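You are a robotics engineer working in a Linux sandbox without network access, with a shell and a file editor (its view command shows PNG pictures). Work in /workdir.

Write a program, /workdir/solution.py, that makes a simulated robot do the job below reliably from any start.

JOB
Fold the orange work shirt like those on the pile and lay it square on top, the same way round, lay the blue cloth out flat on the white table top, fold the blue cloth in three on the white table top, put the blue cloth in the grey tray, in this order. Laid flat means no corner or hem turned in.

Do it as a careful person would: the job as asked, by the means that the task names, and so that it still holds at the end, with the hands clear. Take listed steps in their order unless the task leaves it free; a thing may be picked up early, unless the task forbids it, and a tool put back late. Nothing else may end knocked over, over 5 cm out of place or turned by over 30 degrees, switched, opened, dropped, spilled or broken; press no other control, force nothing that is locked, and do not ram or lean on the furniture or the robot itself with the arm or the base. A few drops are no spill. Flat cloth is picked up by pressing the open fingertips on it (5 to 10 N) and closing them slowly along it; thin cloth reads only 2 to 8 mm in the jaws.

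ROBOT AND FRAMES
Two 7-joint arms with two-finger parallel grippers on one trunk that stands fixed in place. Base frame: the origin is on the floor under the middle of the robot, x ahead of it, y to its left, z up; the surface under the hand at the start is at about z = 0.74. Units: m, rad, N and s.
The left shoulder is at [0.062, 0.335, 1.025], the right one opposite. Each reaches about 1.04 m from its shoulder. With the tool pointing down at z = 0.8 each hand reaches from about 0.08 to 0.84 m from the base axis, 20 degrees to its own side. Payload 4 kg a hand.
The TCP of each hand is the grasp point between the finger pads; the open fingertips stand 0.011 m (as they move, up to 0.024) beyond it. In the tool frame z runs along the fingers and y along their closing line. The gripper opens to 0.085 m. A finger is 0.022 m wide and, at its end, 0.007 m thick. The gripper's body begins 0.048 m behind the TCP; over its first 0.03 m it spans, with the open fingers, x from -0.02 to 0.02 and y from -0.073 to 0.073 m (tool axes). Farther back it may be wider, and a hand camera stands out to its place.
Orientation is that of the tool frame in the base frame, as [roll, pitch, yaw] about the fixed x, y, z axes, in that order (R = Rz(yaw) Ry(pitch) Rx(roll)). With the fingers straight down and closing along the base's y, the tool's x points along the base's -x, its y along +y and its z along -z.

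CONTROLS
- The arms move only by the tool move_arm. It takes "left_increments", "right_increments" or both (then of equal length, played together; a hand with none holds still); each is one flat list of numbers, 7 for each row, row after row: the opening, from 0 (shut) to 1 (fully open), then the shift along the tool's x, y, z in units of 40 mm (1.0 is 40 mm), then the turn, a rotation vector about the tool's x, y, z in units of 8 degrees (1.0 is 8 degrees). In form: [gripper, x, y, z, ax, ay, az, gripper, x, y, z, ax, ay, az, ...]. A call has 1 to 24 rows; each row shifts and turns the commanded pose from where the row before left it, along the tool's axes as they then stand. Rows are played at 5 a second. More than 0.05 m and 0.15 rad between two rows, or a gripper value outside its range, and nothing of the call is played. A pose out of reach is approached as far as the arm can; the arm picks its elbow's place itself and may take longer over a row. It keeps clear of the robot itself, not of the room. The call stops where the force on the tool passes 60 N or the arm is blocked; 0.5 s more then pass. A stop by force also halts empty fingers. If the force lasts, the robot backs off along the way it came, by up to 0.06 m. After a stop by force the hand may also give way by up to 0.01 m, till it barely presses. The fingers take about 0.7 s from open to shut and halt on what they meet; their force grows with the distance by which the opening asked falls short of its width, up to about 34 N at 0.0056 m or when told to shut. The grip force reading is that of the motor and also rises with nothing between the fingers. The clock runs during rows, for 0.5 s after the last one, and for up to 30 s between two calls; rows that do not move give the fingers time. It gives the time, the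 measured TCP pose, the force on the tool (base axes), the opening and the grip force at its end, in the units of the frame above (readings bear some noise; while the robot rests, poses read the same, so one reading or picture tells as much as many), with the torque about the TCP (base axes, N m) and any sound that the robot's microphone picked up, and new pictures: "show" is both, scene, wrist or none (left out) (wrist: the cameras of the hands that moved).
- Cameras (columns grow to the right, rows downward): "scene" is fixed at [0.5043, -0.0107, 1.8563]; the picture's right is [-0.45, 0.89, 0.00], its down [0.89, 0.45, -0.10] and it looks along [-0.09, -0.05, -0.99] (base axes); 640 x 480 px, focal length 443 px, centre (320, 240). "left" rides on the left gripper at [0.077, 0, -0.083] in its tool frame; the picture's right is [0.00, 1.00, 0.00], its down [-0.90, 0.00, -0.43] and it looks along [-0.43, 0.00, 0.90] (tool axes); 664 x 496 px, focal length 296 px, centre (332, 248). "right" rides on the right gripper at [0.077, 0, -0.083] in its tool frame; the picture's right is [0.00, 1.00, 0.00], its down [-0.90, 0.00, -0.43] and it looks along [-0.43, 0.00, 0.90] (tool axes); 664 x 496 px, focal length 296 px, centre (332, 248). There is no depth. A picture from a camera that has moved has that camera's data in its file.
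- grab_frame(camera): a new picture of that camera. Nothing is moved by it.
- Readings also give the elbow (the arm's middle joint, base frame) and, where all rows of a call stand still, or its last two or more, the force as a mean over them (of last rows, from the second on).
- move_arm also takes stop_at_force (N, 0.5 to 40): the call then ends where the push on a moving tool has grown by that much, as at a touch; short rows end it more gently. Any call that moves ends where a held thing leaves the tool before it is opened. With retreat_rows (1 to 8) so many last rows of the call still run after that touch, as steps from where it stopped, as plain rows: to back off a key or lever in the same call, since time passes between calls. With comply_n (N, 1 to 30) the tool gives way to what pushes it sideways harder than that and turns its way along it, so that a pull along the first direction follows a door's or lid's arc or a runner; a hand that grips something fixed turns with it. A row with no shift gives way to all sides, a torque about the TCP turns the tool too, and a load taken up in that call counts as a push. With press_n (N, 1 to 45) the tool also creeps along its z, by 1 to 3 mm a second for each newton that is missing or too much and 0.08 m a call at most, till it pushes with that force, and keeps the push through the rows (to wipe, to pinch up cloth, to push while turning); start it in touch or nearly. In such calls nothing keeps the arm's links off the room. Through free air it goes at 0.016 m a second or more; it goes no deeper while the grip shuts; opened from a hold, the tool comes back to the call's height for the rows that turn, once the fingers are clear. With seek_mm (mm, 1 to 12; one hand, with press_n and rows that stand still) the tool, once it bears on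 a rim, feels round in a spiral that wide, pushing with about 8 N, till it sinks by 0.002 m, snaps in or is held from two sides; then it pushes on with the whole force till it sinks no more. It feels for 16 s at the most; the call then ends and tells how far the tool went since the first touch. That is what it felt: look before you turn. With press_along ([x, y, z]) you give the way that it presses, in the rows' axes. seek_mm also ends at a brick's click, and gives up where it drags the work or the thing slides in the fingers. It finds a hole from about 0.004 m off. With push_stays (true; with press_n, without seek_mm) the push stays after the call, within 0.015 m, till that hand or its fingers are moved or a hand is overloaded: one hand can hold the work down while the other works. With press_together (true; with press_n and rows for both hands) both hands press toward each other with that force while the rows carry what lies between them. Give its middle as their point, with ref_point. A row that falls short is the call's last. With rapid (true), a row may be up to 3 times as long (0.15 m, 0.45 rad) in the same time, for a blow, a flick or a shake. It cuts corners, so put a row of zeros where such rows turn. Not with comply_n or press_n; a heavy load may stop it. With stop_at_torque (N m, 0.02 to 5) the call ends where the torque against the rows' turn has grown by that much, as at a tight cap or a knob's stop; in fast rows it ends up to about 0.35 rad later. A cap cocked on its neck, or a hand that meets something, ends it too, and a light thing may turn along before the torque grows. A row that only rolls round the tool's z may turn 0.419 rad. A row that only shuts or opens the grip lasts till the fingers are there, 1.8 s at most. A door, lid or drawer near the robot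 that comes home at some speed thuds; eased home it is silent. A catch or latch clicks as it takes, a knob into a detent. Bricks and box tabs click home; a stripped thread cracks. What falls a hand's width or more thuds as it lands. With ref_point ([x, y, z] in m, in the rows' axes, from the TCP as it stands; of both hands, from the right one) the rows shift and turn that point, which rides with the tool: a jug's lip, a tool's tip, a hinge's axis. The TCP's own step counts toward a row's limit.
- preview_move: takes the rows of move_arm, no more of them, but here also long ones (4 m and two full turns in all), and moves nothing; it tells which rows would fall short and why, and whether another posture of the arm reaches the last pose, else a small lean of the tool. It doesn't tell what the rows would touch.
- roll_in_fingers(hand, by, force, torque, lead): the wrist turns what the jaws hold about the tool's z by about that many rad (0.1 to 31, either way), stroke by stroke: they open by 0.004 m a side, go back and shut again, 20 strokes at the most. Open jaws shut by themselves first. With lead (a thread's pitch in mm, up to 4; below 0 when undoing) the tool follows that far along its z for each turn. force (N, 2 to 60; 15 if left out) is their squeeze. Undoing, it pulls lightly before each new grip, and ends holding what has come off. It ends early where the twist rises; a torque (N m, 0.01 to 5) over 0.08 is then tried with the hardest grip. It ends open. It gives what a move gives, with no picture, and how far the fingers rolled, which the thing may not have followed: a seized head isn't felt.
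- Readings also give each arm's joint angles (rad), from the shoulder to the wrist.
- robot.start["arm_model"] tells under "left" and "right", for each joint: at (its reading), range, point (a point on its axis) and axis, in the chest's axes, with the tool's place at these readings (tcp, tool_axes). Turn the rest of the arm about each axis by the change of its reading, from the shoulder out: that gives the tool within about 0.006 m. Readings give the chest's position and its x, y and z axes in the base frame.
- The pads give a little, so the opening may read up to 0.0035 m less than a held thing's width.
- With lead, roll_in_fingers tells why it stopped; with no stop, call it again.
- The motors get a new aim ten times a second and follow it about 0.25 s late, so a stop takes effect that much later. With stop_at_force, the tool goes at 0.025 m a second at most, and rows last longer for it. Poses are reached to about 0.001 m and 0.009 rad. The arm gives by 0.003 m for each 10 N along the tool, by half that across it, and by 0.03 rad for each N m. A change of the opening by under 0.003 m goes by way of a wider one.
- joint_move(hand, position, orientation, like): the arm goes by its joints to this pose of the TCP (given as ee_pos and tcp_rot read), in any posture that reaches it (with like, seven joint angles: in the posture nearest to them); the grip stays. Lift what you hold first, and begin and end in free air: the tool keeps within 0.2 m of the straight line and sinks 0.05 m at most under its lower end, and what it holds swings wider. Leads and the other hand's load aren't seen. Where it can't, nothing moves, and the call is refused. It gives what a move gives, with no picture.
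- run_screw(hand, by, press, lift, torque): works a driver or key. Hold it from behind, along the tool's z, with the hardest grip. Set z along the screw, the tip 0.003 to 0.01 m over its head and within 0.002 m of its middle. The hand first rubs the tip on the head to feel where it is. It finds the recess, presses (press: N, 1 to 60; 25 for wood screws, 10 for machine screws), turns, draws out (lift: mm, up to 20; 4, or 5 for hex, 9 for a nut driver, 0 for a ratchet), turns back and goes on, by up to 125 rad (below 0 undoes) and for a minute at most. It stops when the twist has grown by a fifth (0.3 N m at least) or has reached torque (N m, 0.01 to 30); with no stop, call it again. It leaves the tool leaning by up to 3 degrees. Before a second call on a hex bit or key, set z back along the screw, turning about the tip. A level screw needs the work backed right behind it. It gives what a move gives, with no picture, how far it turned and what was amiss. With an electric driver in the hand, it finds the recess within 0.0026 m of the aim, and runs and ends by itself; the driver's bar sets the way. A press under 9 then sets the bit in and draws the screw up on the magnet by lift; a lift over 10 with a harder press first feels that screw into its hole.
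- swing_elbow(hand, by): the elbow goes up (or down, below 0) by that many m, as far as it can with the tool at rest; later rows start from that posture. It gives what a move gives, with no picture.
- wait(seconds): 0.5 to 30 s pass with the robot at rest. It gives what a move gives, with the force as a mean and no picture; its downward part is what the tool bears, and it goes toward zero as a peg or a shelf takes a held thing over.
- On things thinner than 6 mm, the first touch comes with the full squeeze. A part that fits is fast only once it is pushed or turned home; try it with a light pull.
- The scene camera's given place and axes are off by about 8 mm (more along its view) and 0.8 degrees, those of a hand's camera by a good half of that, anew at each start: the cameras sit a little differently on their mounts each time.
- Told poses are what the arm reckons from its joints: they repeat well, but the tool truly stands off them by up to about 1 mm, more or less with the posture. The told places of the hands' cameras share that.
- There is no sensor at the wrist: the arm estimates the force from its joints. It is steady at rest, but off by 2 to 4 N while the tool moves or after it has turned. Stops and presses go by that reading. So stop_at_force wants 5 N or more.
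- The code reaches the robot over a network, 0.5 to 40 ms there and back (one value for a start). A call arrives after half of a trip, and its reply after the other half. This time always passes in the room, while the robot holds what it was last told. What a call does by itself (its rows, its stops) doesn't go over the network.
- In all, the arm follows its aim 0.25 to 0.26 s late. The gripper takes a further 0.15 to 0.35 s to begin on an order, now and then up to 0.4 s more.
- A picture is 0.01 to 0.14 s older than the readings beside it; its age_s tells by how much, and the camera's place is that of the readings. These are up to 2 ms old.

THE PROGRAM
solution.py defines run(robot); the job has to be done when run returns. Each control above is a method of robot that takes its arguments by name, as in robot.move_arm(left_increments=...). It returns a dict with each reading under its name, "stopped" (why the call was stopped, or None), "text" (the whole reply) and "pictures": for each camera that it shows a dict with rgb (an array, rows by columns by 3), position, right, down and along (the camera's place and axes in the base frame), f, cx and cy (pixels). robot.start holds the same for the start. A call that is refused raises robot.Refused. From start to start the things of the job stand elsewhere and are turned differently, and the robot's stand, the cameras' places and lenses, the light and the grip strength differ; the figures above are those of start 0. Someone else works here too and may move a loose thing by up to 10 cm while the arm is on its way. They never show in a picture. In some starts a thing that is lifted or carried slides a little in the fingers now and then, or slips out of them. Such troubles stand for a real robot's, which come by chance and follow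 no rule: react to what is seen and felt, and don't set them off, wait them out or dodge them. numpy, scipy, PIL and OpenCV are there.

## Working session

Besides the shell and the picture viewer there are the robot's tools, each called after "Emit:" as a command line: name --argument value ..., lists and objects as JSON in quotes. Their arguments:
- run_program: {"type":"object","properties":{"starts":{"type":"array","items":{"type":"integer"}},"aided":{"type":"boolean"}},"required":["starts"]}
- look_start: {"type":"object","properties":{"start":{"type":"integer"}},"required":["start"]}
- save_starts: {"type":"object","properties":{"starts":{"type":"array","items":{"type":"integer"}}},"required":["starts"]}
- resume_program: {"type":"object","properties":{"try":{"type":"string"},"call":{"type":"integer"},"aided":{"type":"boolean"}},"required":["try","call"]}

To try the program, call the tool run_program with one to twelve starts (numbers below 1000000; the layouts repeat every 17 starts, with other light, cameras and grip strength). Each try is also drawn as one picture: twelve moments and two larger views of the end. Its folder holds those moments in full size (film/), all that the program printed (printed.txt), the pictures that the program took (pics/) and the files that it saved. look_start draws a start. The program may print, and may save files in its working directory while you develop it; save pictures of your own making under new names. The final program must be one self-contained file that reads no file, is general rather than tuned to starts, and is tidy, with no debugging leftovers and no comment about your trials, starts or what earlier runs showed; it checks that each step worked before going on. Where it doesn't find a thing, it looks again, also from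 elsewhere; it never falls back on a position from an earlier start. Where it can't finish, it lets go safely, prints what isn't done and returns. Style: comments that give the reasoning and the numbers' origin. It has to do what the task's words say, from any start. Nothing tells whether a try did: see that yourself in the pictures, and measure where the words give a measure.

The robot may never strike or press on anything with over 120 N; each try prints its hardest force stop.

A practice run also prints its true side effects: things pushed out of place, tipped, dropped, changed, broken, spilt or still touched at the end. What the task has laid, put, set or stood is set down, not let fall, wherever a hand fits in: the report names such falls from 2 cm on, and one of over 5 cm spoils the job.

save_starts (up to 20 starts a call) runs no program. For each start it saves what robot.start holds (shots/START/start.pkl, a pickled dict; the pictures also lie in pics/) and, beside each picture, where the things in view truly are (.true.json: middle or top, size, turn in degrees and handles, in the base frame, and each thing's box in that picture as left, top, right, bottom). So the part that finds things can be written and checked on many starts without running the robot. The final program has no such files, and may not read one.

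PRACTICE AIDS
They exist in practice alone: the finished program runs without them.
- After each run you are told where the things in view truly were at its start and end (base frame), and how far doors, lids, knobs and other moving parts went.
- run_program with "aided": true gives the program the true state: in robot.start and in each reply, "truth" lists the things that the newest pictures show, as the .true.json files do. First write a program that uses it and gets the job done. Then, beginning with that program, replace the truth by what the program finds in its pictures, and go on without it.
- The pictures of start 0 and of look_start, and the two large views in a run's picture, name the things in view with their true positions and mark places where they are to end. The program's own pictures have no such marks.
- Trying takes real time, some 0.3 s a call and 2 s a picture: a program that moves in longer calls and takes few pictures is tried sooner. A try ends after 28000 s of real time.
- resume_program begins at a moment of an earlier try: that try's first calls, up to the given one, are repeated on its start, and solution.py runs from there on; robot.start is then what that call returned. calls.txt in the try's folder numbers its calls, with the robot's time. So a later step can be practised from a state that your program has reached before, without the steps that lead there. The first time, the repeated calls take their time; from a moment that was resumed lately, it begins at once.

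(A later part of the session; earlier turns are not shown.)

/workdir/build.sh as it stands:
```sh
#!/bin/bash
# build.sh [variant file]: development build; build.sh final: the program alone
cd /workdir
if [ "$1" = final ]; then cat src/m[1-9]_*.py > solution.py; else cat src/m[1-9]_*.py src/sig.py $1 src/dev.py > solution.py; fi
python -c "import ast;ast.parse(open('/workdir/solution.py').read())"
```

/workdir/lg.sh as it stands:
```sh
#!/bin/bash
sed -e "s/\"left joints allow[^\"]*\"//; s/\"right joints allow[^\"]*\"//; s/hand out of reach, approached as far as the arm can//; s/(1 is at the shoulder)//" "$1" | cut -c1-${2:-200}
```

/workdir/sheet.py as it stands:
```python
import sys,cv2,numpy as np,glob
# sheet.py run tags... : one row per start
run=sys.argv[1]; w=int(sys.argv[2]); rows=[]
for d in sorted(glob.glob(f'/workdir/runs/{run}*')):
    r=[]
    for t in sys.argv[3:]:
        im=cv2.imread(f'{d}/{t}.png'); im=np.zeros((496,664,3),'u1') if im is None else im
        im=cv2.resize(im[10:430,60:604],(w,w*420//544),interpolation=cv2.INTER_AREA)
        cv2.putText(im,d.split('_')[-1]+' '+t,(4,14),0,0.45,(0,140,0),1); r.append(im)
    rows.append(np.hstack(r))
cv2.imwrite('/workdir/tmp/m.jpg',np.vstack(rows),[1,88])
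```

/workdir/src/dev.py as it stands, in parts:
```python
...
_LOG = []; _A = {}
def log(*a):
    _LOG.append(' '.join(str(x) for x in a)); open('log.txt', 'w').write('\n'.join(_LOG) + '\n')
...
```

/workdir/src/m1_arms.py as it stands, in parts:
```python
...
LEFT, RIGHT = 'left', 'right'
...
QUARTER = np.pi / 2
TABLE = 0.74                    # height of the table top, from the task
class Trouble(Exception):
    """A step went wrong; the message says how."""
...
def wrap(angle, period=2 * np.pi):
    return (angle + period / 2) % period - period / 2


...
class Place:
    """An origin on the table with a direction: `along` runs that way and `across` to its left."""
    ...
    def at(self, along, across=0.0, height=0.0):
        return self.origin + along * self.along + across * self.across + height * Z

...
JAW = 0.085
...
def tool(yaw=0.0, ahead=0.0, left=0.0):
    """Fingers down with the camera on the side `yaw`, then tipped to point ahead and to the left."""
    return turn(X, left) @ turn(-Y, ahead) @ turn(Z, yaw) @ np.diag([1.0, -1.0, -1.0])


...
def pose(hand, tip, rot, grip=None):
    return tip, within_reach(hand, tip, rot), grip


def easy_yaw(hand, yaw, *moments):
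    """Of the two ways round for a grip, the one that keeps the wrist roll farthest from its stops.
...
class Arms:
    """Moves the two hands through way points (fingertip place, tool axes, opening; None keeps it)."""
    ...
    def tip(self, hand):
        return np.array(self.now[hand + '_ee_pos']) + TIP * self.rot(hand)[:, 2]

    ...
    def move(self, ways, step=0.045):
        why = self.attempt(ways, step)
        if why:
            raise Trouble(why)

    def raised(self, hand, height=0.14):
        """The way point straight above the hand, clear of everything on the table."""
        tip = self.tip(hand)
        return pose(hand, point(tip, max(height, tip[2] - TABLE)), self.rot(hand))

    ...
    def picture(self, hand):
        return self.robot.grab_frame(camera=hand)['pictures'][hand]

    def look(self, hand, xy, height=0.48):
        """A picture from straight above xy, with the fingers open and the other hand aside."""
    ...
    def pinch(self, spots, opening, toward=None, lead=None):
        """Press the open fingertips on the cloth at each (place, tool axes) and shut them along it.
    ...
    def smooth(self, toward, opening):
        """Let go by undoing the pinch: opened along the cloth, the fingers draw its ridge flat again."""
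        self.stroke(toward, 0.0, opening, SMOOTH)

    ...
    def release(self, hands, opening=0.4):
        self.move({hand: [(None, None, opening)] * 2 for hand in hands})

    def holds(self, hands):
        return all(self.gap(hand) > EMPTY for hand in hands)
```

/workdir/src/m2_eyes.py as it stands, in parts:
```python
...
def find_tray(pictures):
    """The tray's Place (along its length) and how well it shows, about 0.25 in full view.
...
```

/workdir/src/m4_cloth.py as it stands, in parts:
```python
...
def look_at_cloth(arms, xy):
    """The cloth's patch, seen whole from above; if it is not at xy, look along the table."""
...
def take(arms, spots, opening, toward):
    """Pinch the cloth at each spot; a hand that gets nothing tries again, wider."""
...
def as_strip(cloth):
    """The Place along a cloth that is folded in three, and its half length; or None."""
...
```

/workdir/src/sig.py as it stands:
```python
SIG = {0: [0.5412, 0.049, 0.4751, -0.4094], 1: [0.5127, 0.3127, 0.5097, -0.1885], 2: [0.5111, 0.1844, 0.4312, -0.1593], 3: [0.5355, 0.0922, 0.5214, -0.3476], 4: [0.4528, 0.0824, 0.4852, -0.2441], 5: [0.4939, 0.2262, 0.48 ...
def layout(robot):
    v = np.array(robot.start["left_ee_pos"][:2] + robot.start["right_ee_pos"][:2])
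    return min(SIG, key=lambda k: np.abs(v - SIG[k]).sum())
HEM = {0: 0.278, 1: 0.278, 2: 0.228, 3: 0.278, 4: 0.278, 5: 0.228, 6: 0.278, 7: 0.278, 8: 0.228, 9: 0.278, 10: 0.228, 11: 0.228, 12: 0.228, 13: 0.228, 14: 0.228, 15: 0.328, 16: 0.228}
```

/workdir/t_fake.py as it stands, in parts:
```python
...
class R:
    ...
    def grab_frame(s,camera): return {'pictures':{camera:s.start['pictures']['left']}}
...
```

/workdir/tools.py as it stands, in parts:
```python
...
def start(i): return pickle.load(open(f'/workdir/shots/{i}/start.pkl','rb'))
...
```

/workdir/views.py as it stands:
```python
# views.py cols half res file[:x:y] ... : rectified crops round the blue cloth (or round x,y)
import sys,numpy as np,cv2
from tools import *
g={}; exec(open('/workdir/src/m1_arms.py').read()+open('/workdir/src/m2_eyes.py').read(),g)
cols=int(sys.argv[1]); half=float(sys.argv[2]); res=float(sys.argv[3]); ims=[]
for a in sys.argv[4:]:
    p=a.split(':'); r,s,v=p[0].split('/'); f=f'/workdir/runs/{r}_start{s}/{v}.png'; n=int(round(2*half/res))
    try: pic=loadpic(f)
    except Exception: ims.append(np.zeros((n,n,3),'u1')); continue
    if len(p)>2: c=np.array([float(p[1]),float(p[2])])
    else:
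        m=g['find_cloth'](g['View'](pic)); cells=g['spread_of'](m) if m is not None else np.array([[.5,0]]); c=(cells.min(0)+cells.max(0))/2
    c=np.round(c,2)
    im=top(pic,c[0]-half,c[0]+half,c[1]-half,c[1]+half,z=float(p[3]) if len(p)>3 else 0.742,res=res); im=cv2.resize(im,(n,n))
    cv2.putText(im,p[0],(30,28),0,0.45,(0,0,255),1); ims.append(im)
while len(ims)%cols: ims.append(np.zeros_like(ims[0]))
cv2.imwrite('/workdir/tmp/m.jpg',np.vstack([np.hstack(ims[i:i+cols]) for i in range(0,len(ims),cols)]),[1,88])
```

```bash
cd /workdir && for d in runs/023_*; do echo "== $d"; ./lg.sh $d/log.txt 190; done
```

```text
== runs/023_start23
  stroke 0.60>0.00 r[0.626, -0.299, 0.744] gap 6.0 4.0s
  v01 l CLOTH own[[0.337,0.132],[0.384,0.055],[0.396,-0.066],[0.552,0.037]] top0.794 open0.43
[36s c9] find_tray ((.)) -> (P(0.700,0.120,173.0),0.125)
  v02 l CLOTH own[[0.337,0.132],[0.384,0.055],[0.396,-0.066],[0.552,0.037]] top0.794 open0.43
[39s c11] look_at_cloth ([0.435, 0.043]) -> Cloth(P(0.441,0.056,25.7) sh 0.436 size 0.182 0.222 dent 0.059 [1.7, 1.0, 2.7] False)
[49s c15] wipe r [[0.53, 0.03], [0.62, -0.0], [0.68, -0.05]]
  v03 l CLOTH own[[0.528,0.128],[0.411,0.055],[0.454,-0.135],[0.703,-0.049]] top0.775 open0.65 tray[0.715,0.128]-5.0
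[53s c17] look_at_cloth ([0.53, 0.057, 0.74]) -> Cloth(P(0.551,0.003,16.4) sh 0.676 size 0.262 0.252 dent 0.033 [1.1, 1.5] False)
[62s c21] wipe r [[0.47, -0.12], [0.41, -0.2], [0.37, -0.26]]
  v04 r CLOTH own[[0.545,0.048],[0.294,-0.022],[0.355,-0.275],[0.61,-0.207]] top0.746 open0.99
[65s c23] look_at_cloth ([0.476, -0.115, 0.74]) -> Cloth(P(0.449,-0.113,15.1) sh 1.029 size 0.266 0.269 dent 0.004 [1.4, 0.9, 1.0, 1.2] True)
[71s c26] wipe r [[0.59, -0.19], [0.65, -0.24]]
  v05 r CLOTH own[[0.61,0.015],[0.355,-0.052],[0.412,-0.304],[0.67,-0.245]] top0.745 open1.0
[74s c28] look_at_cloth ([0.501, -0.133, 0.74]) -> Cloth(P(0.511,-0.146,13.4) sh 1.040 size 0.266 0.269 dent 0.003 [1.1, 1.2, 1.1, 1.2] True)
  stroke 0.50>0.00 l[0.526, -0.045, 0.742] gap 1.9 r[0.574, -0.23, 0.743] gap 2.4 3.5s
  v06 r CLOTH own[[0.439,-0.028],[0.341,-0.054],[0.395,-0.308],[0.492,-0.285,0.745]] top0.755 open0.39
[91s c34] look_at_cloth ([0.512, -0.146, 0.74]) -> Cloth(P(0.416,-0.168,12.3) sh 0.397 size 0.101 0.270 dent 0.003 [1.0, 1.1, 1.5, 2.5] False)
[91s c34] as_strip (Cloth(P(0.416,-0.168,12.3) sh 0.397 size 0.101 0.270 dent 0.003 [1.0, 1.1, 1.5, 2.5] False)) -> (P(0.416,-0.168,102.3),0.134)
  v07 l CLOTH own[[0.439,-0.028],[0.341,-0.054],[0.395,-0.308],[0.492,-0.285,0.745]] top0.755 open0.39 
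[94s c36] find_tray ((.)) -> (P(0.723,0.120,175.0),0.157)
  stroke 0.55>0.00 l[0.401, -0.097, 0.744] gap 2.9 4.2s
  stroke 0.55>0.00 r[0.434, -0.242, 0.745] gap 8.9 3.7s
  holds [2.9, 7.2]
  v08 l CLOTH own[[0.821,0.084,0.816],[0.806,0.177,0.853],[0.632,0.18,0.841],[0.632,0.099,0.87]] top0.886 open0.27 
  v09 r CLOTH own[[0.821,0.084,0.815],[0.806,0.176,0.853],[0.631,0.18,0.841],[0.631,0.099,0.87]] top0.886 open0.27 
[113s c42] find_tray ((.,.)) -> (P(0.709,0.125,174.0),0.140)
  stroke 0.00>0.55 l[0.819, 0.111, 0.747] gap 48.8 3.7s
  stroke 0.00>0.55 r[0.629, 0.13, 0.746] gap 47.5 4.3s
[123s c45] put_in_tray (P(0.416,-0.168,102.3),0.134,P(0.723,0.120,175.0)) -> None
  v10 l CLOTH own[[0.855,0.06,0.747],[0.858,0.146,0.745],[0.609,0.186,0.745],[0.601,0.088,0.767]] top0.767 open0.38 
[128s c47] find_tray ((.)) -> (P(0.723,0.120,174.0),0.137)
real 278
== runs/023_start28
  stroke 0.60>0.00 r[0.622, -0.194, 0.744] gap 4.3 4.0s
  v01 l CLOTH own[[0.287,0.232],[0.334,0.155],[0.346,0.034],[0.502,0.137]] top0.794 open0.43
[35s c9] find_tray ((.)) -> (P(0.727,0.332,61.0),0.119)
  v02 l CLOTH own[[0.287,0.232],[0.334,0.155],[0.346,0.034],[0.502,0.137]] top0.794 open0.43
[38s c11] look_at_cloth ([0.383, 0.154]) -> Cloth(P(0.387,0.160,25.4) sh 0.414 size 0.177 0.217 dent 0.058 [1.0, 1.0, 2.9] False)
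[49s c15] wipe l [[0.47, 0.14], [0.56, 0.1], [0.56, 0.0], [0.48, -0.06], [0.4, -0.12], [0.34, -0.16]]
  v03 r CLOTH own[[0.576,-0.138],[0.516,0.115],[0.265,0.061],[0.316,-0.189]] top0.751 open0.98 tray[0.754,0.329]61.0
[54s c17] look_at_cloth ([0.489, -0.057, 0.74]) -> Cloth(P(0.420,-0.044,11.5) sh 1.010 size 0.264 0.265 dent 0.006 [1.3, 1.0, 1.5, 1.0] True)
  stroke 0.50>0.00 l[0.44, 0.056, 0.743] gap 5.7 r[0.476, -0.127, 0.744] gap 1.9 3.5s
  v04 r CLOTH own[[0.387,-0.192,0.759],[0.349,0.067],[0.261,0.066],[0.312,-0.191]] top0.773 open0.34 
[73s c23] look_at_cloth ([0.42, -0.044, 0.74]) -> Cloth(P(0.328,-0.067,11.7) sh 0.347 size 0.092 0.286 dent 0.006 [2.0, 1.8] False)
[73s c23] as_strip (Cloth(P(0.328,-0.067,11.7) sh 0.347 size 0.092 0.286 dent 0.006 [2.0, 1.8] False)) -> (P(0.328,-0.067,101.7),0.138)
  v05 l CLOTH own[[0.387,-0.192,0.759],[0.349,0.067],[0.261,0.066],[0.312,-0.191]] top0.773 open0.34 
[76s c25] find_tray ((.)) -> (P(0.745,0.332,64.0),0.128)
  stroke 0.55>0.00 l[0.312, 0.009, 0.745] gap 5.1 3.7s
  stroke 0.55>0.00 r[0.344, -0.142, 0.747] gap 2.7 3.8s
  holds [2.4, 1.6]
  v06 l CLOTH own[[0.729,0.233,0.873],[0.833,0.395,0.863],[0.721,0.483],[0.605,0.245,0.746]] top0.887 open0.45 
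  v07 r CLOTH own[[0.729,0.233,0.873],[0.833,0.395,0.863],[0.721,0.483],[0.604,0.245,0.746]] top0.886 open0.45 
[94s c31] find_tray ((.,.)) -> (P(0.754,0.327,61.0),0.106)
  stroke 0.00>0.55 l[0.791, 0.421, 0.745] gap 47.3 3.7s
  stroke 0.00>0.55 r[0.702, 0.246, 0.754] gap 47.3 3.7s
[103s c34] put_in_tray (P(0.328,-0.067,101.7),0.138,P(0.745,0.332,64.0)) -> None
  v08 l CLOTH own[[0.707,0.196,0.75],[0.843,0.419,0.745],[0.718,0.477],[0.591,0.245]] top0.78 open0.54 tray[0.744,0.313]61.0
[108s c36] find_tray ((.)) -> (P(0.754,0.327,61.0),0.092)
  v09 l CLOTH own[[0.707,0.196,0.75],[0.843,0.419,0.745],[0.718,0.477],[0.591,0.245]] top0.78 open0.54 
[110s c38] find_tray ((.)) -> (P(0.745,0.309,61.0),0.087)
  v10 l CLOTH own[[0.707,0.196,0.75],[0.843,0.419,0.745],[0.718,0.477],[0.591,0.245]] top0.78 open0.54 
[113s c40] find_tray ((.)) -> (P(1.074,-0.069,90.0),0.127)
  v11 l CLOTH own[[0.707,0.196,0.75],[0.843,0.419,0.745],[0.718,0.477],[0.591,0.245]] top0.78 open0.54
[117s c42] find_tray ((.)) -> (P(1.074,-0.154,90.0),0.078)
  v12 l CLOTH own[[0.707,0.196,0.75],[0.843,0.419,0.745],[0.718,0.477],[0.591,0.245]] top0.78 open0.54 
[122s c44] find_tray ((.)) -> (P(0.745,0.314,61.0),0.118)
  v13 l CLOTH own[[0.707,0.196,0.75],[0.843,0.419,0.745],[0.718,0.477],[0.591,0.245]] top0.78 open0.54 
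[124s c46] find_tray ((.)) -> (P(0.745,0.309,60.0),0.093)
real 265
== runs/023_start35
  stroke 0.60>0.00 r[0.623, -0.148, 0.744] gap 5.3 4.4s
  v01 l CLOTH own[[0.337,0.332],[0.384,0.255],[0.396,0.134],[0.492,0.234,0.787]] top0.794 open0.39 tray[0.58,0.33]-90.0
[36s c9] find_tray ((.)) -> (P(0.574,0.327,91.0),0.179)
  v02 l CLOTH own[[0.337,0.332],[0.384,0.255],[0.396,0.134],[0.492,0.234,0.787]] top0.794 open0.39 
[38s c11] look_at_cloth ([0.426, 0.254]) -> Cloth(P(0.431,0.257,25.8) sh 0.389 size 0.163 0.217 dent 0.057 [2.9, 1.3] False)
[45s c14] wipe l [[0.41, 0.15], [0.38, 0.06], [0.37, -0.01]]
  v03 l CLOTH own[[0.362,0.331],[0.353,0.214],[0.369,-0.035],[0.505,0.155,0.782]] top0.782 open0.73 
[48s c16] look_at_cloth ([0.394, 0.17, 0.74]) -> Cloth(P(0.373,0.151,-44.3) sh 0.733 size 0.265 0.260 dent 0.006 [1.2, 1.3] False)
[58s c20] wipe r [[0.37, -0.01], [0.36, -0.11], [0.36, -0.18]]
  v04 l CLOTH own[[0.347,0.16],[0.333,0.043],[0.354,-0.207],[0.537,-0.017]] top0.772 open0.77
[62s c22] look_at_cloth ([0.367, 0.001, 0.74]) -> Cloth(P(0.357,-0.019,-45.0) sh 0.760 size 0.263 0.263 dent 0.005 [1.5, 1.4, 1.5] False)
[72s c26] wipe r [[0.51, -0.02], [0.61, -0.03], [0.7, -0.07], [0.74, -0.09]]
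  v05 l CLOTH own[[0.639,0.13],[0.414,-0.001],[0.536,-0.232],[0.767,-0.102]] top0.746 open1.0
[76s c28] look_at_cloth ([0.585, 0.002, 0.74]) -> Cloth(P(0.589,-0.050,28.8) sh 1.003 size 0.264 0.263 dent 0.003 [1.4, 1.3, 1.2, 1.0] True)
  stroke 0.50>0.00 l[0.578, 0.049, 0.743] gap 3.2 r[0.669, -0.115, 0.742] gap 4.0 3.5s
  v06 r CLOTH own[[0.477,0.04,0.754],[0.416,-0.004],[0.536,-0.234],[0.603,-0.164,0.744]] top0.772 open0.34 
[94s c34] look_at_cloth ([0.591, -0.051, 0.74]) -> Cloth(P(0.514,-0.092,26.9) sh 0.333 size 0.090 0.274 dent 0.005 [1.4, 1.1, 2.0, 1.5] False)
[94s c34] as_strip (Cloth(P(0.514,-0.092,26.9) sh 0.333 size 0.090 0.274 dent 0.005 [1.4, 1.1, 2.0, 1.5] False)) -> (P(0.514,-0.092,116.9),0.134)
  v07 l CLOTH own[[0.477,0.04,0.754],[0.416,-0.004],[0.536,-0.234],[0.603,-0.164,0.744]] top0.772 open0.34 
[97s c36] find_tray ((.)) -> (P(0.579,0.332,90.0),0.217)
  stroke 0.55>0.00 l[0.484, -0.026, 0.745] gap 4.3 3.7s
  stroke 0.55>0.00 r[0.548, -0.158, 0.748] gap 4.0 3.8s
  holds [4.3, 3.6]
  v08 l CLOTH own[[0.604,0.425,0.864],[0.597,0.428,0.774],[0.619,0.239,0.782],[0.607,0.234,0.862]] top0.886 open0.24 
  v09 r CLOTH own[[0.604,0.425,0.864],[0.599,0.426,0.775],[0.619,0.242,0.782],[0.607,0.233,0.861]] top0.886 open0.24 
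[112s c42] find_tray ((.,.)) -> (P(0.588,0.332,92.0),0.118)
  stroke 0.00>0.55 l[0.579, 0.428, 0.745] gap 46.8 3.7s
  stroke 0.00>0.55 r[0.578, 0.236, 0.748] gap 46.8 3.8s
[122s c45] put_in_tray (P(0.514,-0.092,116.9),0.134,P(0.579,0.332,90.0)) -> None
  v10 l CLOTH own[[0.608,0.449,0.755],[0.602,0.433,0.745],[0.593,0.223,0.745],[0.616,0.21,0.761]] top0.776 open0.34 
[127s c47] find_tray ((.)) -> (P(0.579,0.332,90.0),0.175)
real 281
== runs/023_start44
  stroke 0.60>0.00 r[0.625, -0.248, 0.743] gap 6.8 3.9s
  v01 l CLOTH own[[0.287,0.232],[0.334,0.155],[0.346,0.034],[0.442,0.134,0.787]] top0.794 open0.39 tray[0.53,0.23]-90.0
[34s c9] find_tray ((.)) -> (P(0.529,0.242,91.0),0.142)
  v02 l CLOTH own[[0.287,0.232],[0.334,0.155],[0.346,0.034],[0.442,0.134,0.787]] top0.794 open0.39 
[37s c11] look_at_cloth ([0.375, 0.147]) -> Cloth(P(0.381,0.151,25.8) sh 0.387 size 0.162 0.217 dent 0.059 [1.2] False)
[43s c14] wipe l [[0.36, 0.05], [0.3, -0.03], [0.25, -0.09]]
  v03 l CLOTH own[[0.345,0.244],[0.312,0.141],[0.239,-0.1],[0.474,0.018]] top0.77 open0.73 
  v04 l CLOTH own[[0.345,0.244],[0.312,0.141],[0.239,-0.1],[0.474,0.018]] top0.77 open0.73 
[48s c18] look_at_cloth ([0.368, 0.055, 0.74]) -> Cloth(P(0.301,0.061,28.3) sh 0.719 size 0.261 0.261 dent 0.007 [1.5, 1.4, 1.3] False)
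[60s c22] wipe r [[0.45, 0.02], [0.54, -0.02], [0.61, -0.09], [0.66, -0.17], [0.67, -0.19]]
  v05 r CLOTH own[[0.59,0.034],[0.484,0.027],[0.433,-0.223],[0.697,-0.2]] top0.765 open0.81 
  v06 r CLOTH own[[0.59,0.034],[0.484,0.027],[0.433,-0.223],[0.697,-0.2]] top0.765 open0.81 
[64s c26] look_at_cloth ([0.592, -0.03, 0.74]) -> Cloth(P(0.556,-0.083,4.6) sh 0.865 size 0.266 0.269 dent 0.015 [1.3, 1.5, 1.6, 1.8] False)
[70s c29] wipe r [[0.45, -0.21], [0.38, -0.28], [0.37, -0.3]]
  v07 r CLOTH own[[0.588,-0.028],[0.41,-0.067],[0.356,-0.317],[0.62,-0.287]] top0.762 open0.92 
[73s c31] look_at_cloth ([0.489, -0.165, 0.74]) -> Cloth(P(0.476,-0.172,6.5) sh 0.972 size 0.270 0.269 dent 0.008 [1.1, 1.5, 1.2, 1.0] False)
[79s c34] wipe r [[0.39, -0.07], [0.32, 0.01]]
  v08 r CLOTH own[[0.529,0.04],[0.337,0.011],[0.293,-0.242],[0.555,-0.219]] top0.762 open0.91 
  v09 r CLOTH own[[0.529,0.04],[0.337,0.011],[0.293,-0.242],[0.555,-0.219]] top0.762 open0.91 
[83s c38] look_at_cloth ([0.448, -0.126, 0.74]) -> Cloth(P(0.414,-0.102,5.7) sh 0.963 size 0.268 0.269 dent 0.018 [1.6, 1.1, 2.1, 1.5] False)
[89s c41] wipe r [[0.54, -0.21], [0.61, -0.27]]
  v10 r CLOTH own[[0.6,-0.018],[0.41,-0.052],[0.365,-0.303],[0.629,-0.281]] top0.764 open0.93 
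[92s c43] look_at_cloth ([0.474, -0.151, 0.74]) -> Cloth(P(0.489,-0.162,4.9) sh 0.982 size 0.269 0.270 dent 0.016 [1.0, 1.5, 1.0, 2.2] False)
[98s c46] wipe r [[0.39, -0.06], [0.32, 0.01]]
  v11 r CLOTH own[[0.531,0.045],[0.337,0.015],[0.297,-0.238],[0.559,-0.214]] top0.763 open0.91 
  v12 r CLOTH own[[0.531,0.045],[0.337,0.015],[0.297,-0.238],[0.559,-0.214]] top0.763 open0.91 
[102s c50] look_at_cloth ([0.456, -0.116, 0.74]) -> Cloth(P(0.418,-0.098,5.9) sh 0.966 size 0.267 0.269 dent 0.017 [0.6, 1.4, 1.2, 1.9] False)
[109s c53] wipe r [[0.54, -0.2], [0.62, -0.27]]
  v13 r CLOTH own[[0.603,-0.013],[0.413,-0.048],[0.369,-0.299],[0.634,-0.275]] top0.764 open0.93 
[112s c55] look_at_cloth ([0.478, -0.146, 0.74]) -> Cloth(P(0.492,-0.157,5.0) sh 0.981 size 0.270 0.270 dent 0.016 [1.6, 1.6, 1.1, 2.3] False)
[118s c58] wipe r [[0.4, -0.06], [0.32, 0.01]]
  v14 r CLOTH own[[0.532,0.049],[0.339,0.018],[0.3,-0.236],[0.562,-0.21]] top0.763 open0.92 
[120s c60] look_at_cloth ([0.459, -0.111, 0.74]) -> Cloth(P(0.420,-0.094,6.3) sh 0.971 size 0.267 0.269 dent 0.015 [1.7, 1.5, 1.1, 1.6] False)
[127s c63] wipe r [[0.55, -0.2], [0.62, -0.26]]
  v15 r CLOTH own[[0.605,-0.008],[0.415,-0.045],[0.374,-0.297],[0.638,-0.27]] top0.764 open0.93 
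[130s c65] look_at_cloth ([0.48, -0.144, 0.74]) -> Cloth(P(0.496,-0.153,5.6) sh 0.983 size 0.270 0.270 dent 0.016 [1.2, 1.5, 1.0, 2.1] False)
[136s c68] wipe r [[0.4, -0.05], [0.32, 0.01]]
  v16 r CLOTH own[[0.534,0.054],[0.341,0.021],[0.305,-0.233],[0.566,-0.205]] top0.763 open0.91 
[138s c70] look_at_cloth ([0.463, -0.107, 0.74]) -> Cloth(P(0.423,-0.091,7.1) sh 0.972 size 0.267 0.269 dent 0.015 [1.0, 1.6, 1.1, 1.8] False)
[145s c73] wipe r [[0.55, -0.19], [0.62, -0.26]]
  v17 r CLOTH own[[0.61,-0.006],[0.419,-0.04],[0.373,-0.29],[0.638,-0.269]] top0.764 open0.93 
[148s c75] look_at_cloth ([0.49, -0.133, 0.74]) -> Cloth(P(0.497,-0.149,4.6) sh 0.985 size 0.270 0.270 dent 0.016 [0.9, 1.6, 1.2, 2.3] False)
[154s c78] wipe r [[0.4, -0.05], [0.33, 0.02]]
  v18 r CLOTH own[[0.541,0.059],[0.348,0.027],[0.306,-0.225],[0.568,-0.201]] top0.763 open0.92 
  v19 r CLOTH own[[0.541,0.059],[0.348,0.027],[0.306,-0.225],[0.568,-0.201]] top0.763 open0.92 
[158s c82] look_at_cloth ([0.465, -0.102, 0.74]) -> Cloth(P(0.427,-0.084,5.7) sh 0.978 size 0.268 0.269 dent 0.015 [0.7, 1.7, 1.1, 2.1] False)
[164s c85] wipe r [[0.55, -0.19], [0.62, -0.26]]
  v20 r CLOTH own[[0.618,-0.005],[0.41,-0.031],[0.375,-0.285],[0.638,-0.27]] top0.769 open0.96 
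[167s c87] look_at_cloth ([0.495, -0.125, 0.74]) -> Cloth(P(0.501,-0.146,3.3) sh 1.026 size 0.270 0.272 dent 0.003 [1.1, 1.6, 1.0, 1.6] False)
  stroke 0.50>0.00 l[0.532, -0.046, 0.743] gap 6.0 r[0.545, -0.242, 0.742] gap 2.4 3.5s
  v21 r CLOTH own[[0.429,-0.014,0.749],[0.402,-0.045],[0.37,-0.294],[0.461,-0.273,0.759]] top0.766 open0.37 
[184s c93] look_at_cloth ([0.504, -0.149, 0.74]) -> Cloth(P(0.404,-0.153,6.6) sh 0.377 size 0.100 0.284 dent 0.012 [1.1, 2.2, 1.8, 1.5] False)
[184s c93] as_strip (Cloth(P(0.404,-0.153,6.6) sh 0.377 size 0.100 0.284 dent 0.012 [1.1, 2.2, 1.8, 1.5] False)) -> (P(0.404,-0.153,96.6),0.139)
  v22 l CLOTH own[[0.429,-0.014,0.749],[0.402,-0.045],[0.37,-0.294],[0.461,-0.273,0.759]] top0.766 open0.37 
[187s c95] find_tray ((.)) -> (P(0.529,0.224,90.0),0.163)
  stroke 0.55>0.00 l[0.396, -0.076, 0.746] gap 3.2 r[0.415, -0.233, 0.744] gap 4.4 3.7s
  holds [3.2, 4.4]
  v23 l CLOTH own[[0.567,0.315,0.858],[0.594,0.264,0.75],[0.48,0.144,0.873],[0.548,0.116,0.876]] top0.883 open0.23 
  v24 r CLOTH own[[0.567,0.315,0.858],[0.594,0.264,0.749],[0.48,0.144,0.873],[0.548,0.116,0.876]] top0.883 open0.23 
[198s c100] find_tray ((.,.)) -> (P(0.538,0.224,91.0),0.098)
  stroke 0.00>0.55 l[0.529, 0.325, 0.75] gap 46.8 r[0.531, 0.126, 0.745] gap 47.6 3.8s
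[204s c102] put_in_tray (P(0.404,-0.153,96.6),0.139,P(0.529,0.224,90.0)) -> None
  v25 l CLOTH own[[0.574,0.332,0.748],[0.594,0.266,0.745],[0.484,0.121,0.745],[0.574,0.105,0.761]] top0.778 open0.3 
[208s c104] find_tray ((.)) -> (P(0.533,0.242,91.0),0.119)
real 352
```

```bash
cd /workdir && python views.py 4 0.18 0.001 023/23/v06 023/28/v04 023/35/v06 023/44/v21 023/23/v10:0.72:0.13 023/28/v08:0.74:0.32 023/35/v10:0.58:0.33 023/44/v25:0.53:0.23 023/44/v06 023/44/v07 023/44/v10 023/44/v20
```

```text
(no output)
```

View /workdir/tmp/m.jpg

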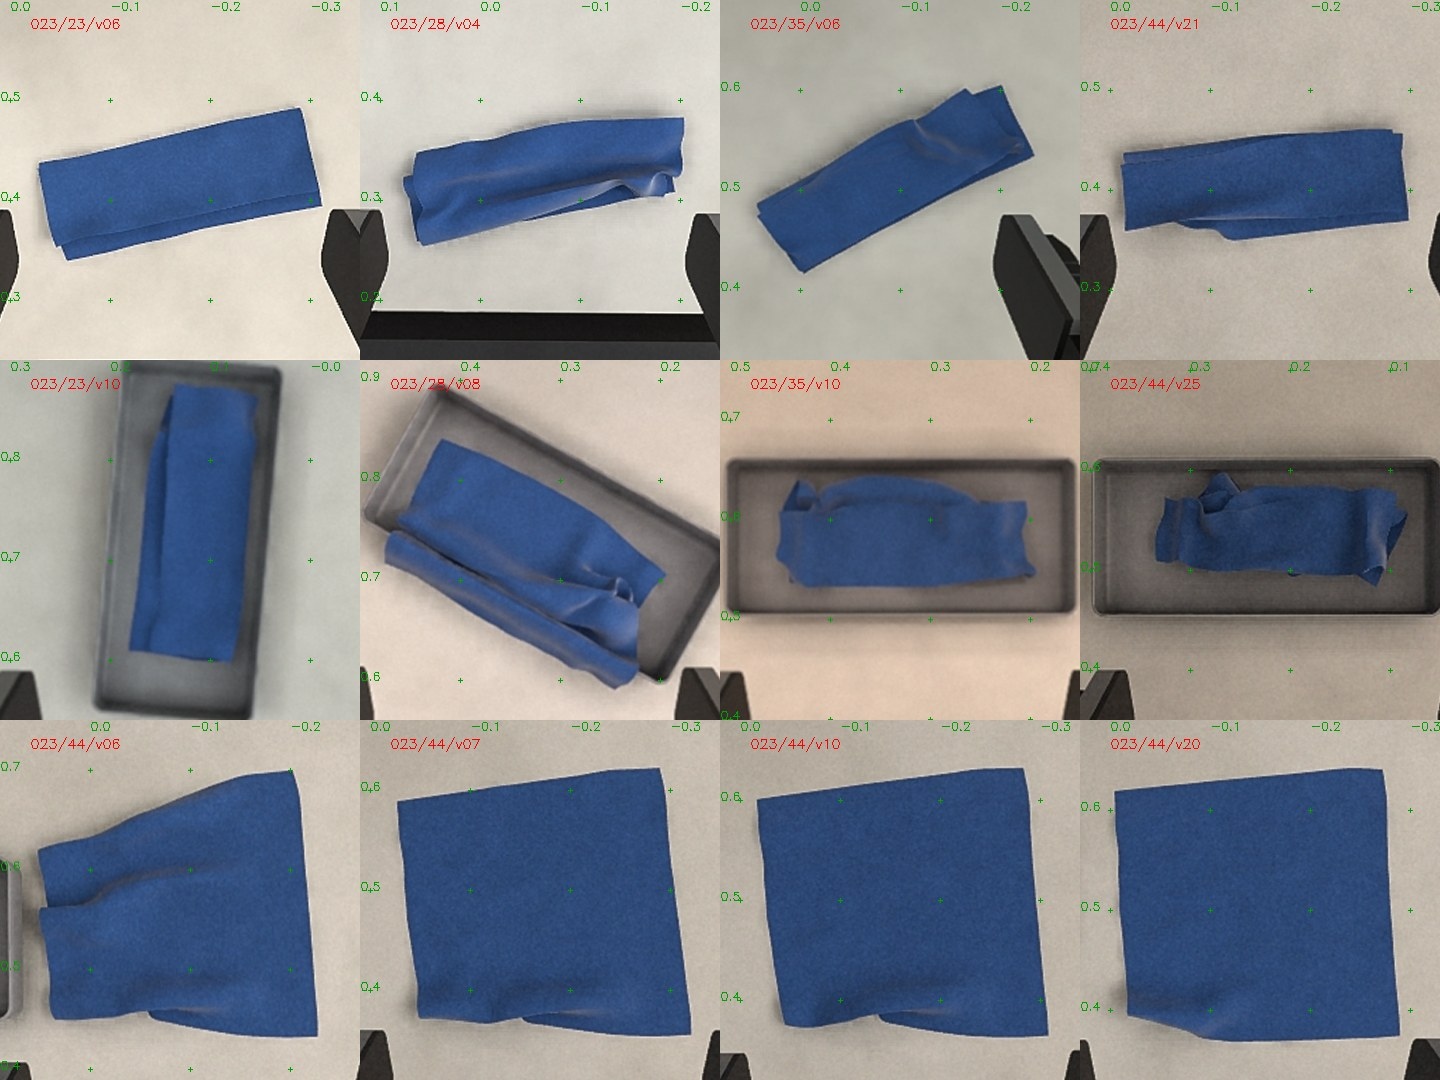

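```bash
cd /workdir && cat > src/x6.py <<'EOF'
BITE, OUT, LEAD = 0.045, 0.012, 0.045
def put2(arms, cloth, strip, half_length, tray):
    tray = Place(tray.origin, wrap(tray.yaw - 1.05, np.pi) + 1.05)
    by = wrap(tray.yaw - strip.yaw)
    local = strip.local(cloth.cells)
    opening = (BITE + OUT) / JAW
    along = {LEFT: half_length - 0.04, RIGHT: 0.04 - half_length}
    across = {hand: local[np.abs(local[:, 0] - a) < 0.012, 1].min() + BITE for hand, a in along.items()}
    yaws = {LEFT: 0, RIGHT: np.pi}
    yaws = {hand: easy_yaw(hand, strip.yaw, (strip.at(a), 0), (tray.at(a), by)) - strip.yaw for hand, a in along.items()}
    log('yaws', yaws, across)
    take(arms, {hand: pose(hand, strip.at(along[hand], across[hand] - opening * JAW / 2), tool(strip.yaw + yaws[hand]))[:2] for hand in along}, opening,
         dict.fromkeys(along, strip.across))
    def carry(way, step):
        arms.move({hand: [pose(hand, place.at(along[hand], across[hand] + shift, height), tool(place.yaw + yaws[hand]))
                          for place, shift, height in way] for hand in along}, step)
        if not arms.holds(along):
            raise Trouble('the cloth slipped from the fingers')
    between = [Place(strip.origin + s * (tray.origin - strip.origin), strip.yaw + s * by) for s in (0.25, 0.5, 0.75, 1)]
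    carry([(strip, 0, 0.1)] + [(place, LEAD, 0.13) for place in between], 0.035)
    find_tray([arms.picture(hand) for hand in along])
    carry([(tray, LEAD, 0.07), (tray, 0, 0.018)], 0.02)
    arms.release(along, 0.25)
    arms.move({hand: [arms.raised(hand)] for hand in along})
def experiment(robot):
    arms = Arms(robot); _A['cloth'] = True
    k = int(round(robot.start['left_ee_pos'][1] * 1000))
    tray, _ = find_tray([arms.picture(LEFT)])
    cloth = look_at_cloth(arms, (0.43, -0.1))
    put2(arms, cloth, *as_strip(cloth), tray)
    arms.look(LEFT, tray.origin[:2] - (0.05, 0), 0.45)
EOF
./build.sh src/x6.py
```

```text
(no output)
```

Emit:
resume_program --try "023_start35" --call 36 --aided true

```text
start 35: the program ran to its end; ended at 125 s after 13 calls; force stops 0; side effects: none; picture: runs/024_start35/film.png
truly, at the start (base frame, m): orange work shirt middle [0.645, -0.15, 0.742], its own corners (two of the hem, then the upper outer ends) [[0.278, 0.099, 0.742], [0.278, -0.399, 0.742], [0.827, -0.512, 0.741], [0.827, 0.212, 0.741]], the middle of its top edge [0.959, -0.15, 0.742], 100% lying open; blue cloth middle [0.418, 0.257, 0.754], its own corners [[0.337, 0.332, 0.742], [0.384, 0.255, 0.741], [0.396, 0.134, 0.741], [0.492, 0.234, 0.787]], 39% lying open; white table top top [0.63, -0.15, 0.74], turned -90.0 degrees; wash tray top [0.58, 0.33, 0.744], turned -90.0 degrees; grey tray middle [0.58, 0.33, 0.757], turned -90.0 degrees
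truly, at the end (base frame, m): orange work shirt middle [0.779, -0.713, 0.765], its own corners (two of the hem, then the upper outer ends) [[0.712, -0.51, 0.747], [0.651, -0.596, 0.742], [0.733, -0.645, 0.741], [0.781, -0.532, 0.741]], the middle of its top edge [0.786, -0.638, 0.758], 21% lying open; blue cloth middle [0.552, 0.349, 0.757], its own corners [[0.6, 0.468, 0.757], [0.557, 0.432, 0.745], [0.473, 0.253, 0.748], [0.598, 0.227, 0.745]], 37% lying open; white table top top [0.63, -0.15, 0.74], turned -90.0 degrees; wash tray top [0.58, 0.33, 0.744], turned -90.0 degrees; folded orange work shirt middle [0.437, -0.586, 0.769], turned -89.0 degrees; folded orange work shirt middle [0.455, -0.593, 0.749], turned -91.0 degrees; grey tray middle [0.58, 0.33, 0.757], turned -90.0 degrees
```

Emit:
resume_program --try "023_start28" --call 25 --aided true

```text
start 28: the program ran to its end; ended at 106 s after 15 calls; force stops 0; side effects: none; picture: runs/025_start28/film.png
truly, at the start (base frame, m): orange work shirt middle [0.595, -0.25, 0.742], its own corners (two of the hem, then the upper outer ends) [[0.228, -0.001, 0.742], [0.228, -0.499, 0.742], [0.777, -0.612, 0.741], [0.777, 0.112, 0.741]], the middle of its top edge [0.909, -0.25, 0.742], 100% lying open; blue cloth middle [0.369, 0.157, 0.753], its own corners [[0.287, 0.232, 0.742], [0.334, 0.155, 0.741], [0.346, 0.034, 0.741], [0.502, 0.137, 0.741]], 43% lying open; white table top top [0.58, -0.25, 0.74], turned -90.0 degrees; wash tray top [0.754, 0.329, 0.744], turned 61.0 degrees
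truly, at the end (base frame, m): orange work shirt middle [0.776, -0.77, 0.772], its own corners (two of the hem, then the upper outer ends) [[0.71, -0.567, 0.75], [0.582, -0.625, 0.742], [0.768, -0.692, 0.741], [0.808, -0.692, 0.742]], the middle of its top edge [0.852, -0.754, 0.751], 18% lying open; blue cloth middle [0.733, 0.366, 0.757], its own corners [[0.7, 0.207, 0.745], [0.833, 0.427, 0.746], [0.796, 0.49, 0.745], [0.614, 0.357, 0.741]], 47% lying open; white table top top [0.58, -0.25, 0.74], turned -90.0 degrees; wash tray top [0.754, 0.329, 0.744], turned 61.0 degrees; grey tray middle [0.754, 0.329, 0.757], turned 61.0 degrees; folded orange work shirt middle [0.387, -0.686, 0.769], turned -89.0 degrees; folded orange work shirt middle [0.405, -0.693, 0.749], turned -91.0 degrees
```

```bash
cd /workdir && for d in $(ls -d runs/* | tail -2); do echo "== $d"; ./lg.sh $d/log.txt 190; done; python sheet.py 024 400 v03 v04 v05; cp tmp/m.jpg tmp/a.jpg; python sheet.py 025 400 v03 v04 v05; python -c "
import cv2,numpy as np
cv2.imwrite('tmp/m.jpg',np.vstack([cv2.imread('tmp/a.jpg'),cv2.imread('tmp/m.jpg')]))"
```

```text
== runs/024_start35
  v01 l CLOTH own[[0.477,0.04,0.754],[0.416,-0.004],[0.536,-0.234],[0.603,-0.164,0.744]] top0.772 open0.34 tray[0.58,0.33]-90.0
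[97s c1] find_tray ((.)) -> (P(0.579,0.332,90.0),0.219)
  v02 r CLOTH own[[0.477,0.04,0.754],[0.416,-0.004],[0.536,-0.234],[0.603,-0.164,0.744]] top0.772 open0.34 
[100s c3] look_at_cloth ((0.430,-0.100)) -> Cloth(P(0.519,-0.091,27.0) sh 0.352 size 0.100 0.273 dent 0.009 [1.4, 1.2, 2.1, 1.4] False)
[100s c3] as_strip (Cloth(P(0.519,-0.091,27.0) sh 0.352 size 0.100 0.273 dent 0.009 [1.4, 1.2, 2.1, 1.4] False)) -> (P(0.519,-0.091,117.0),0.133)
yaws {'left': np.float64(3.1415926535897936), 'right': np.float64(0.0)} {'left': np.float64(0.0070754482794626525), 'right': np.float64(0.003133592162502072)}
  stroke 0.67>0.00 l[0.471, -0.009, 0.744] gap 4.0 r[0.561, -0.175, 0.744] gap 4.0 4.2s
  holds [3.6, 2.4]
  v03 l CLOTH own[[0.532,0.457,0.9],[0.527,0.463,0.788],[0.472,0.257],[0.53,0.234,0.859]] top0.9 open0.24 
  v04 r CLOTH own[[0.532,0.457,0.9],[0.527,0.463,0.788],[0.472,0.257],[0.53,0.234,0.859]] top0.9 open0.24 
[114s c8] find_tray ((.,.)) -> (P(0.579,0.332,90.0),0.133)
  v05 l CLOTH own[[0.6,0.468,0.757],[0.557,0.432,0.745],[0.473,0.253,0.748],[0.598,0.227,0.745]] top0.784 open0.37 
real 58
== runs/025_start28
  v01 l CLOTH own[[0.387,-0.192,0.759],[0.349,0.067],[0.261,0.066],[0.312,-0.191]] top0.773 open0.34 tray[0.754,0.329]61.0
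[76s c1] find_tray ((.)) -> (P(0.749,0.332,62.0),0.131)
  v02 r CLOTH own[[0.387,-0.192,0.759],[0.349,0.067],[0.261,0.066],[0.312,-0.191]] top0.773 open0.34 
  v03 r CLOTH own[[0.387,-0.192,0.759],[0.349,0.067],[0.261,0.066],[0.312,-0.191]] top0.773 open0.34 
[81s c5] look_at_cloth ((0.430,-0.100)) -> Cloth(P(0.330,-0.068,11.7) sh 0.356 size 0.094 0.285 dent 0.005 [2.7, 1.8] False)
[81s c5] as_strip (Cloth(P(0.330,-0.068,11.7) sh 0.356 size 0.094 0.285 dent 0.005 [2.7, 1.8] False)) -> (P(0.330,-0.068,101.7),0.138)
yaws {'left': np.float64(3.1415926535897936), 'right': np.float64(0.0)} {'left': np.float64(0.0015841048058187063), 'right': np.float64(0.005621895191420992)}
  stroke 0.67>0.00 l[0.311, 0.025, 0.744] gap 6.5 r[0.346, -0.163, 0.744] gap 10.0 4.2s
  holds [4.1, 9.7]
  v04 l CLOTH own[[0.634,0.231,0.877],[0.766,0.458,0.875],[0.79,0.479,0.805],[0.618,0.35]] top0.888 open0.2 
  v05 r CLOTH own[[0.634,0.232,0.877],[0.766,0.459,0.874],[0.79,0.479,0.804],[0.618,0.35]] top0.888 open0.21 
[95s c10] find_tray ((.,.)) -> (P(0.758,0.327,63.0),0.096)
  v06 l CLOTH own[[0.7,0.207,0.745],[0.833,0.427,0.746],[0.796,0.49,0.745],[0.614,0.357]] top0.791 open0.47 
real 71
```

View /workdir/tmp/m.jpg

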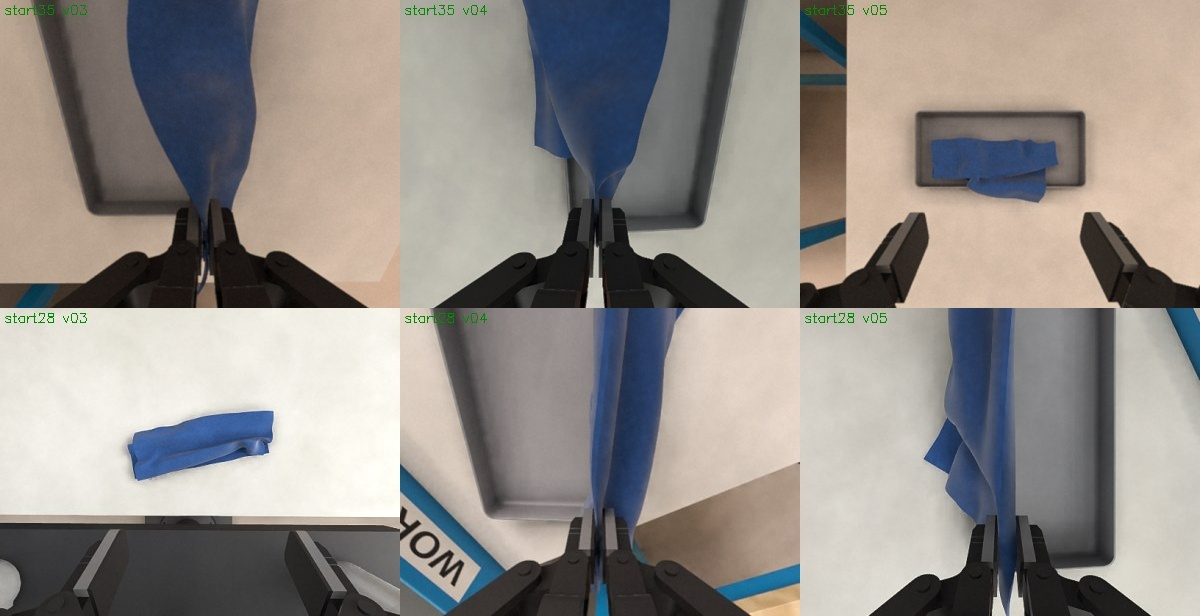

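```bash
cd /workdir && cat > src/x7.py <<'EOF'
TRACED = ()
def trial(arms, opening, force, mode, off=0.0):
    global PRESS
    PRESS = force
    cloth = look_at_cloth(arms, (0.42, -0.16)); _LOG.pop()
    r = as_strip(cloth)
    if r is None: log('no strip', cloth.size); return False
    strip, half = r
    sides = {LEFT: 1, RIGHT: -1}
    if mode == 'along':
        wide = half - 0.012 - opening * JAW / 2
        spots = {h: (strip.at(s * wide, off), tool(easy_yaw(h, strip.yaw + QUARTER, (strip.origin, 0)))) for h, s in sides.items()}
        toward = {h: -s * strip.along for h, s in sides.items()}
    else:
        spots = {h: (strip.at(s * (half - 0.04), off), tool(strip.yaw + (s < 0) * np.pi)) for h, s in sides.items()}
        toward = {h: strip.across * {'near': 1, 'far': -1, 'both': 0.01}[mode] for h in sides}
    log('TRIAL', opening, force, mode, off, np.round(cloth.size, 3))
    arms.pinch(spots, opening, toward)
    low = {h: (arms.tip(h) + 0.003 * Z, None, None) for h in sides}
    arms.move({h: [(arms.tip(h) + 0.08 * Z, None, None)] * 2 for h in sides}, 0.03); arms.holds(sides)
    t = [x for x in arms.robot.grab_frame(camera='scene').get('truth', []) + arms.robot.grab_frame(camera='left').get('truth', []) if x['name'] == 'blue cloth']
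    _LOG.pop(); _LOG.pop()
    log('   corners', [np.round([*strip.local(c), c[2] - TABLE], 3).tolist() for c in t[0]['own_corners']])
    arms.move({h: [low[h]] for h in sides}, 0.02)
    arms.smooth(toward, opening); _LOG.pop()
    return True
def experiment(robot):
    arms = Arms(robot); _A['cloth'] = True
    for t in TRIALS:
        if not trial(arms, *t): break
EOF
(cat src/x7.py; echo "TRIALS=[(0.55,16,'along'),(0.55,16,'along'),(0.55,25,'along'),(0.55,12,'along'),(0.55,8,'along'),(0.55,5,'along')]") > tmp/x.py; ./build.sh tmp/x.py
```

```text
(no output)
```

Emit:
resume_program --try "023_start23" --call 34 --aided true

```text
start 23: the program ran to its end; ended at 126 s after 19 calls; force stops 0; side effects: none; picture: runs/026_start23/film.png
truly, at the start (base frame, m): orange work shirt middle [0.645, -0.35, 0.742], its own corners (two of the hem, then the upper outer ends) [[0.278, -0.101, 0.742], [0.278, -0.599, 0.742], [0.827, -0.712, 0.741], [0.827, 0.012, 0.741]], the middle of its top edge [0.959, -0.35, 0.742], 100% lying open; blue cloth middle [0.419, 0.057, 0.753], its own corners [[0.337, 0.132, 0.742], [0.384, 0.055, 0.741], [0.396, -0.066, 0.741], [0.552, 0.037, 0.741]], 43% lying open; white table top top [0.63, -0.35, 0.74], turned -90.0 degrees; wash tray top [0.715, 0.128, 0.744], turned -5.0 degrees; grey tray middle [0.715, 0.128, 0.757], turned -5.0 degrees
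truly, at the end (base frame, m): blue cloth middle [0.426, -0.179, 0.745], its own corners [[0.453, -0.055, 0.745], [0.378, -0.092, 0.741], [0.39, -0.311, 0.744], [0.492, -0.293, 0.756]], 36% lying open; white table top top [0.63, -0.35, 0.74], turned -90.0 degrees; wash tray top [0.715, 0.128, 0.744], turned -5.0 degrees; grey tray middle [0.715, 0.128, 0.757], turned -5.0 degrees
CRASH ^^^^^^^^^^^^^^^^^^^^^^^^^^^^^^^^
  File "solution.py", line 226, in look
    self.move(ways)
    ~~~~~~~~~^^^^^^
  File "solution.py", line 187, in move
    raise Trouble(why)
<run_path>.Trouble: stopped in row 3 (right hand): the held thing left the tool; the commanded pose is now the measured one
```

```bash
cd /workdir && (cat src/x7.py; echo "TRIALS=[(0.9,8,'both'),(0.9,8,'both'),(0.9,14,'both'),(0.75,8,'both'),(0.75,14,'near'),(0.75,8,'far')]") > tmp/x.py; ./build.sh tmp/x.py
```

```text
(no output)
```

Emit:
resume_program --try "023_start23" --call 34 --aided true

```text
start 23: the program ran to its end; ended at 142 s after 10 calls; force stops 0; side effects: none; picture: runs/027_start23/film.png
truly, at the start (base frame, m): orange work shirt middle [0.645, -0.35, 0.742], its own corners (two of the hem, then the upper outer ends) [[0.278, -0.101, 0.742], [0.278, -0.599, 0.742], [0.827, -0.712, 0.741], [0.827, 0.012, 0.741]], the middle of its top edge [0.959, -0.35, 0.742], 100% lying open; blue cloth middle [0.419, 0.057, 0.753], its own corners [[0.337, 0.132, 0.742], [0.384, 0.055, 0.741], [0.396, -0.066, 0.741], [0.552, 0.037, 0.741]], 43% lying open; white table top top [0.63, -0.35, 0.74], turned -90.0 degrees; wash tray top [0.715, 0.128, 0.744], turned -5.0 degrees; grey tray middle [0.715, 0.128, 0.757], turned -5.0 degrees
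truly, at the end (base frame, m): blue cloth middle [0.423, -0.166, 0.744], its own corners [[0.441, -0.029, 0.743], [0.343, -0.059, 0.741], [0.402, -0.306, 0.741], [0.496, -0.284, 0.743]], 38% lying open; white table top top [0.63, -0.35, 0.74], turned -90.0 degrees; wash tray top [0.715, 0.128, 0.744], turned -5.0 degrees; grey tray middle [0.715, 0.128, 0.757], turned -5.0 degrees
CRASH ^^^^^^^^^^^^^^^^^^^^^^^^^^^^^^^^^
  File "solution.py", line 226, in look
    self.move(ways)
    ~~~~~~~~~^^^^^^
  File "solution.py", line 187, in move
    raise Trouble(why)
<run_path>.Trouble: stopped in row 3 (left hand): the held thing left the tool; the commanded pose is now the measured one
```

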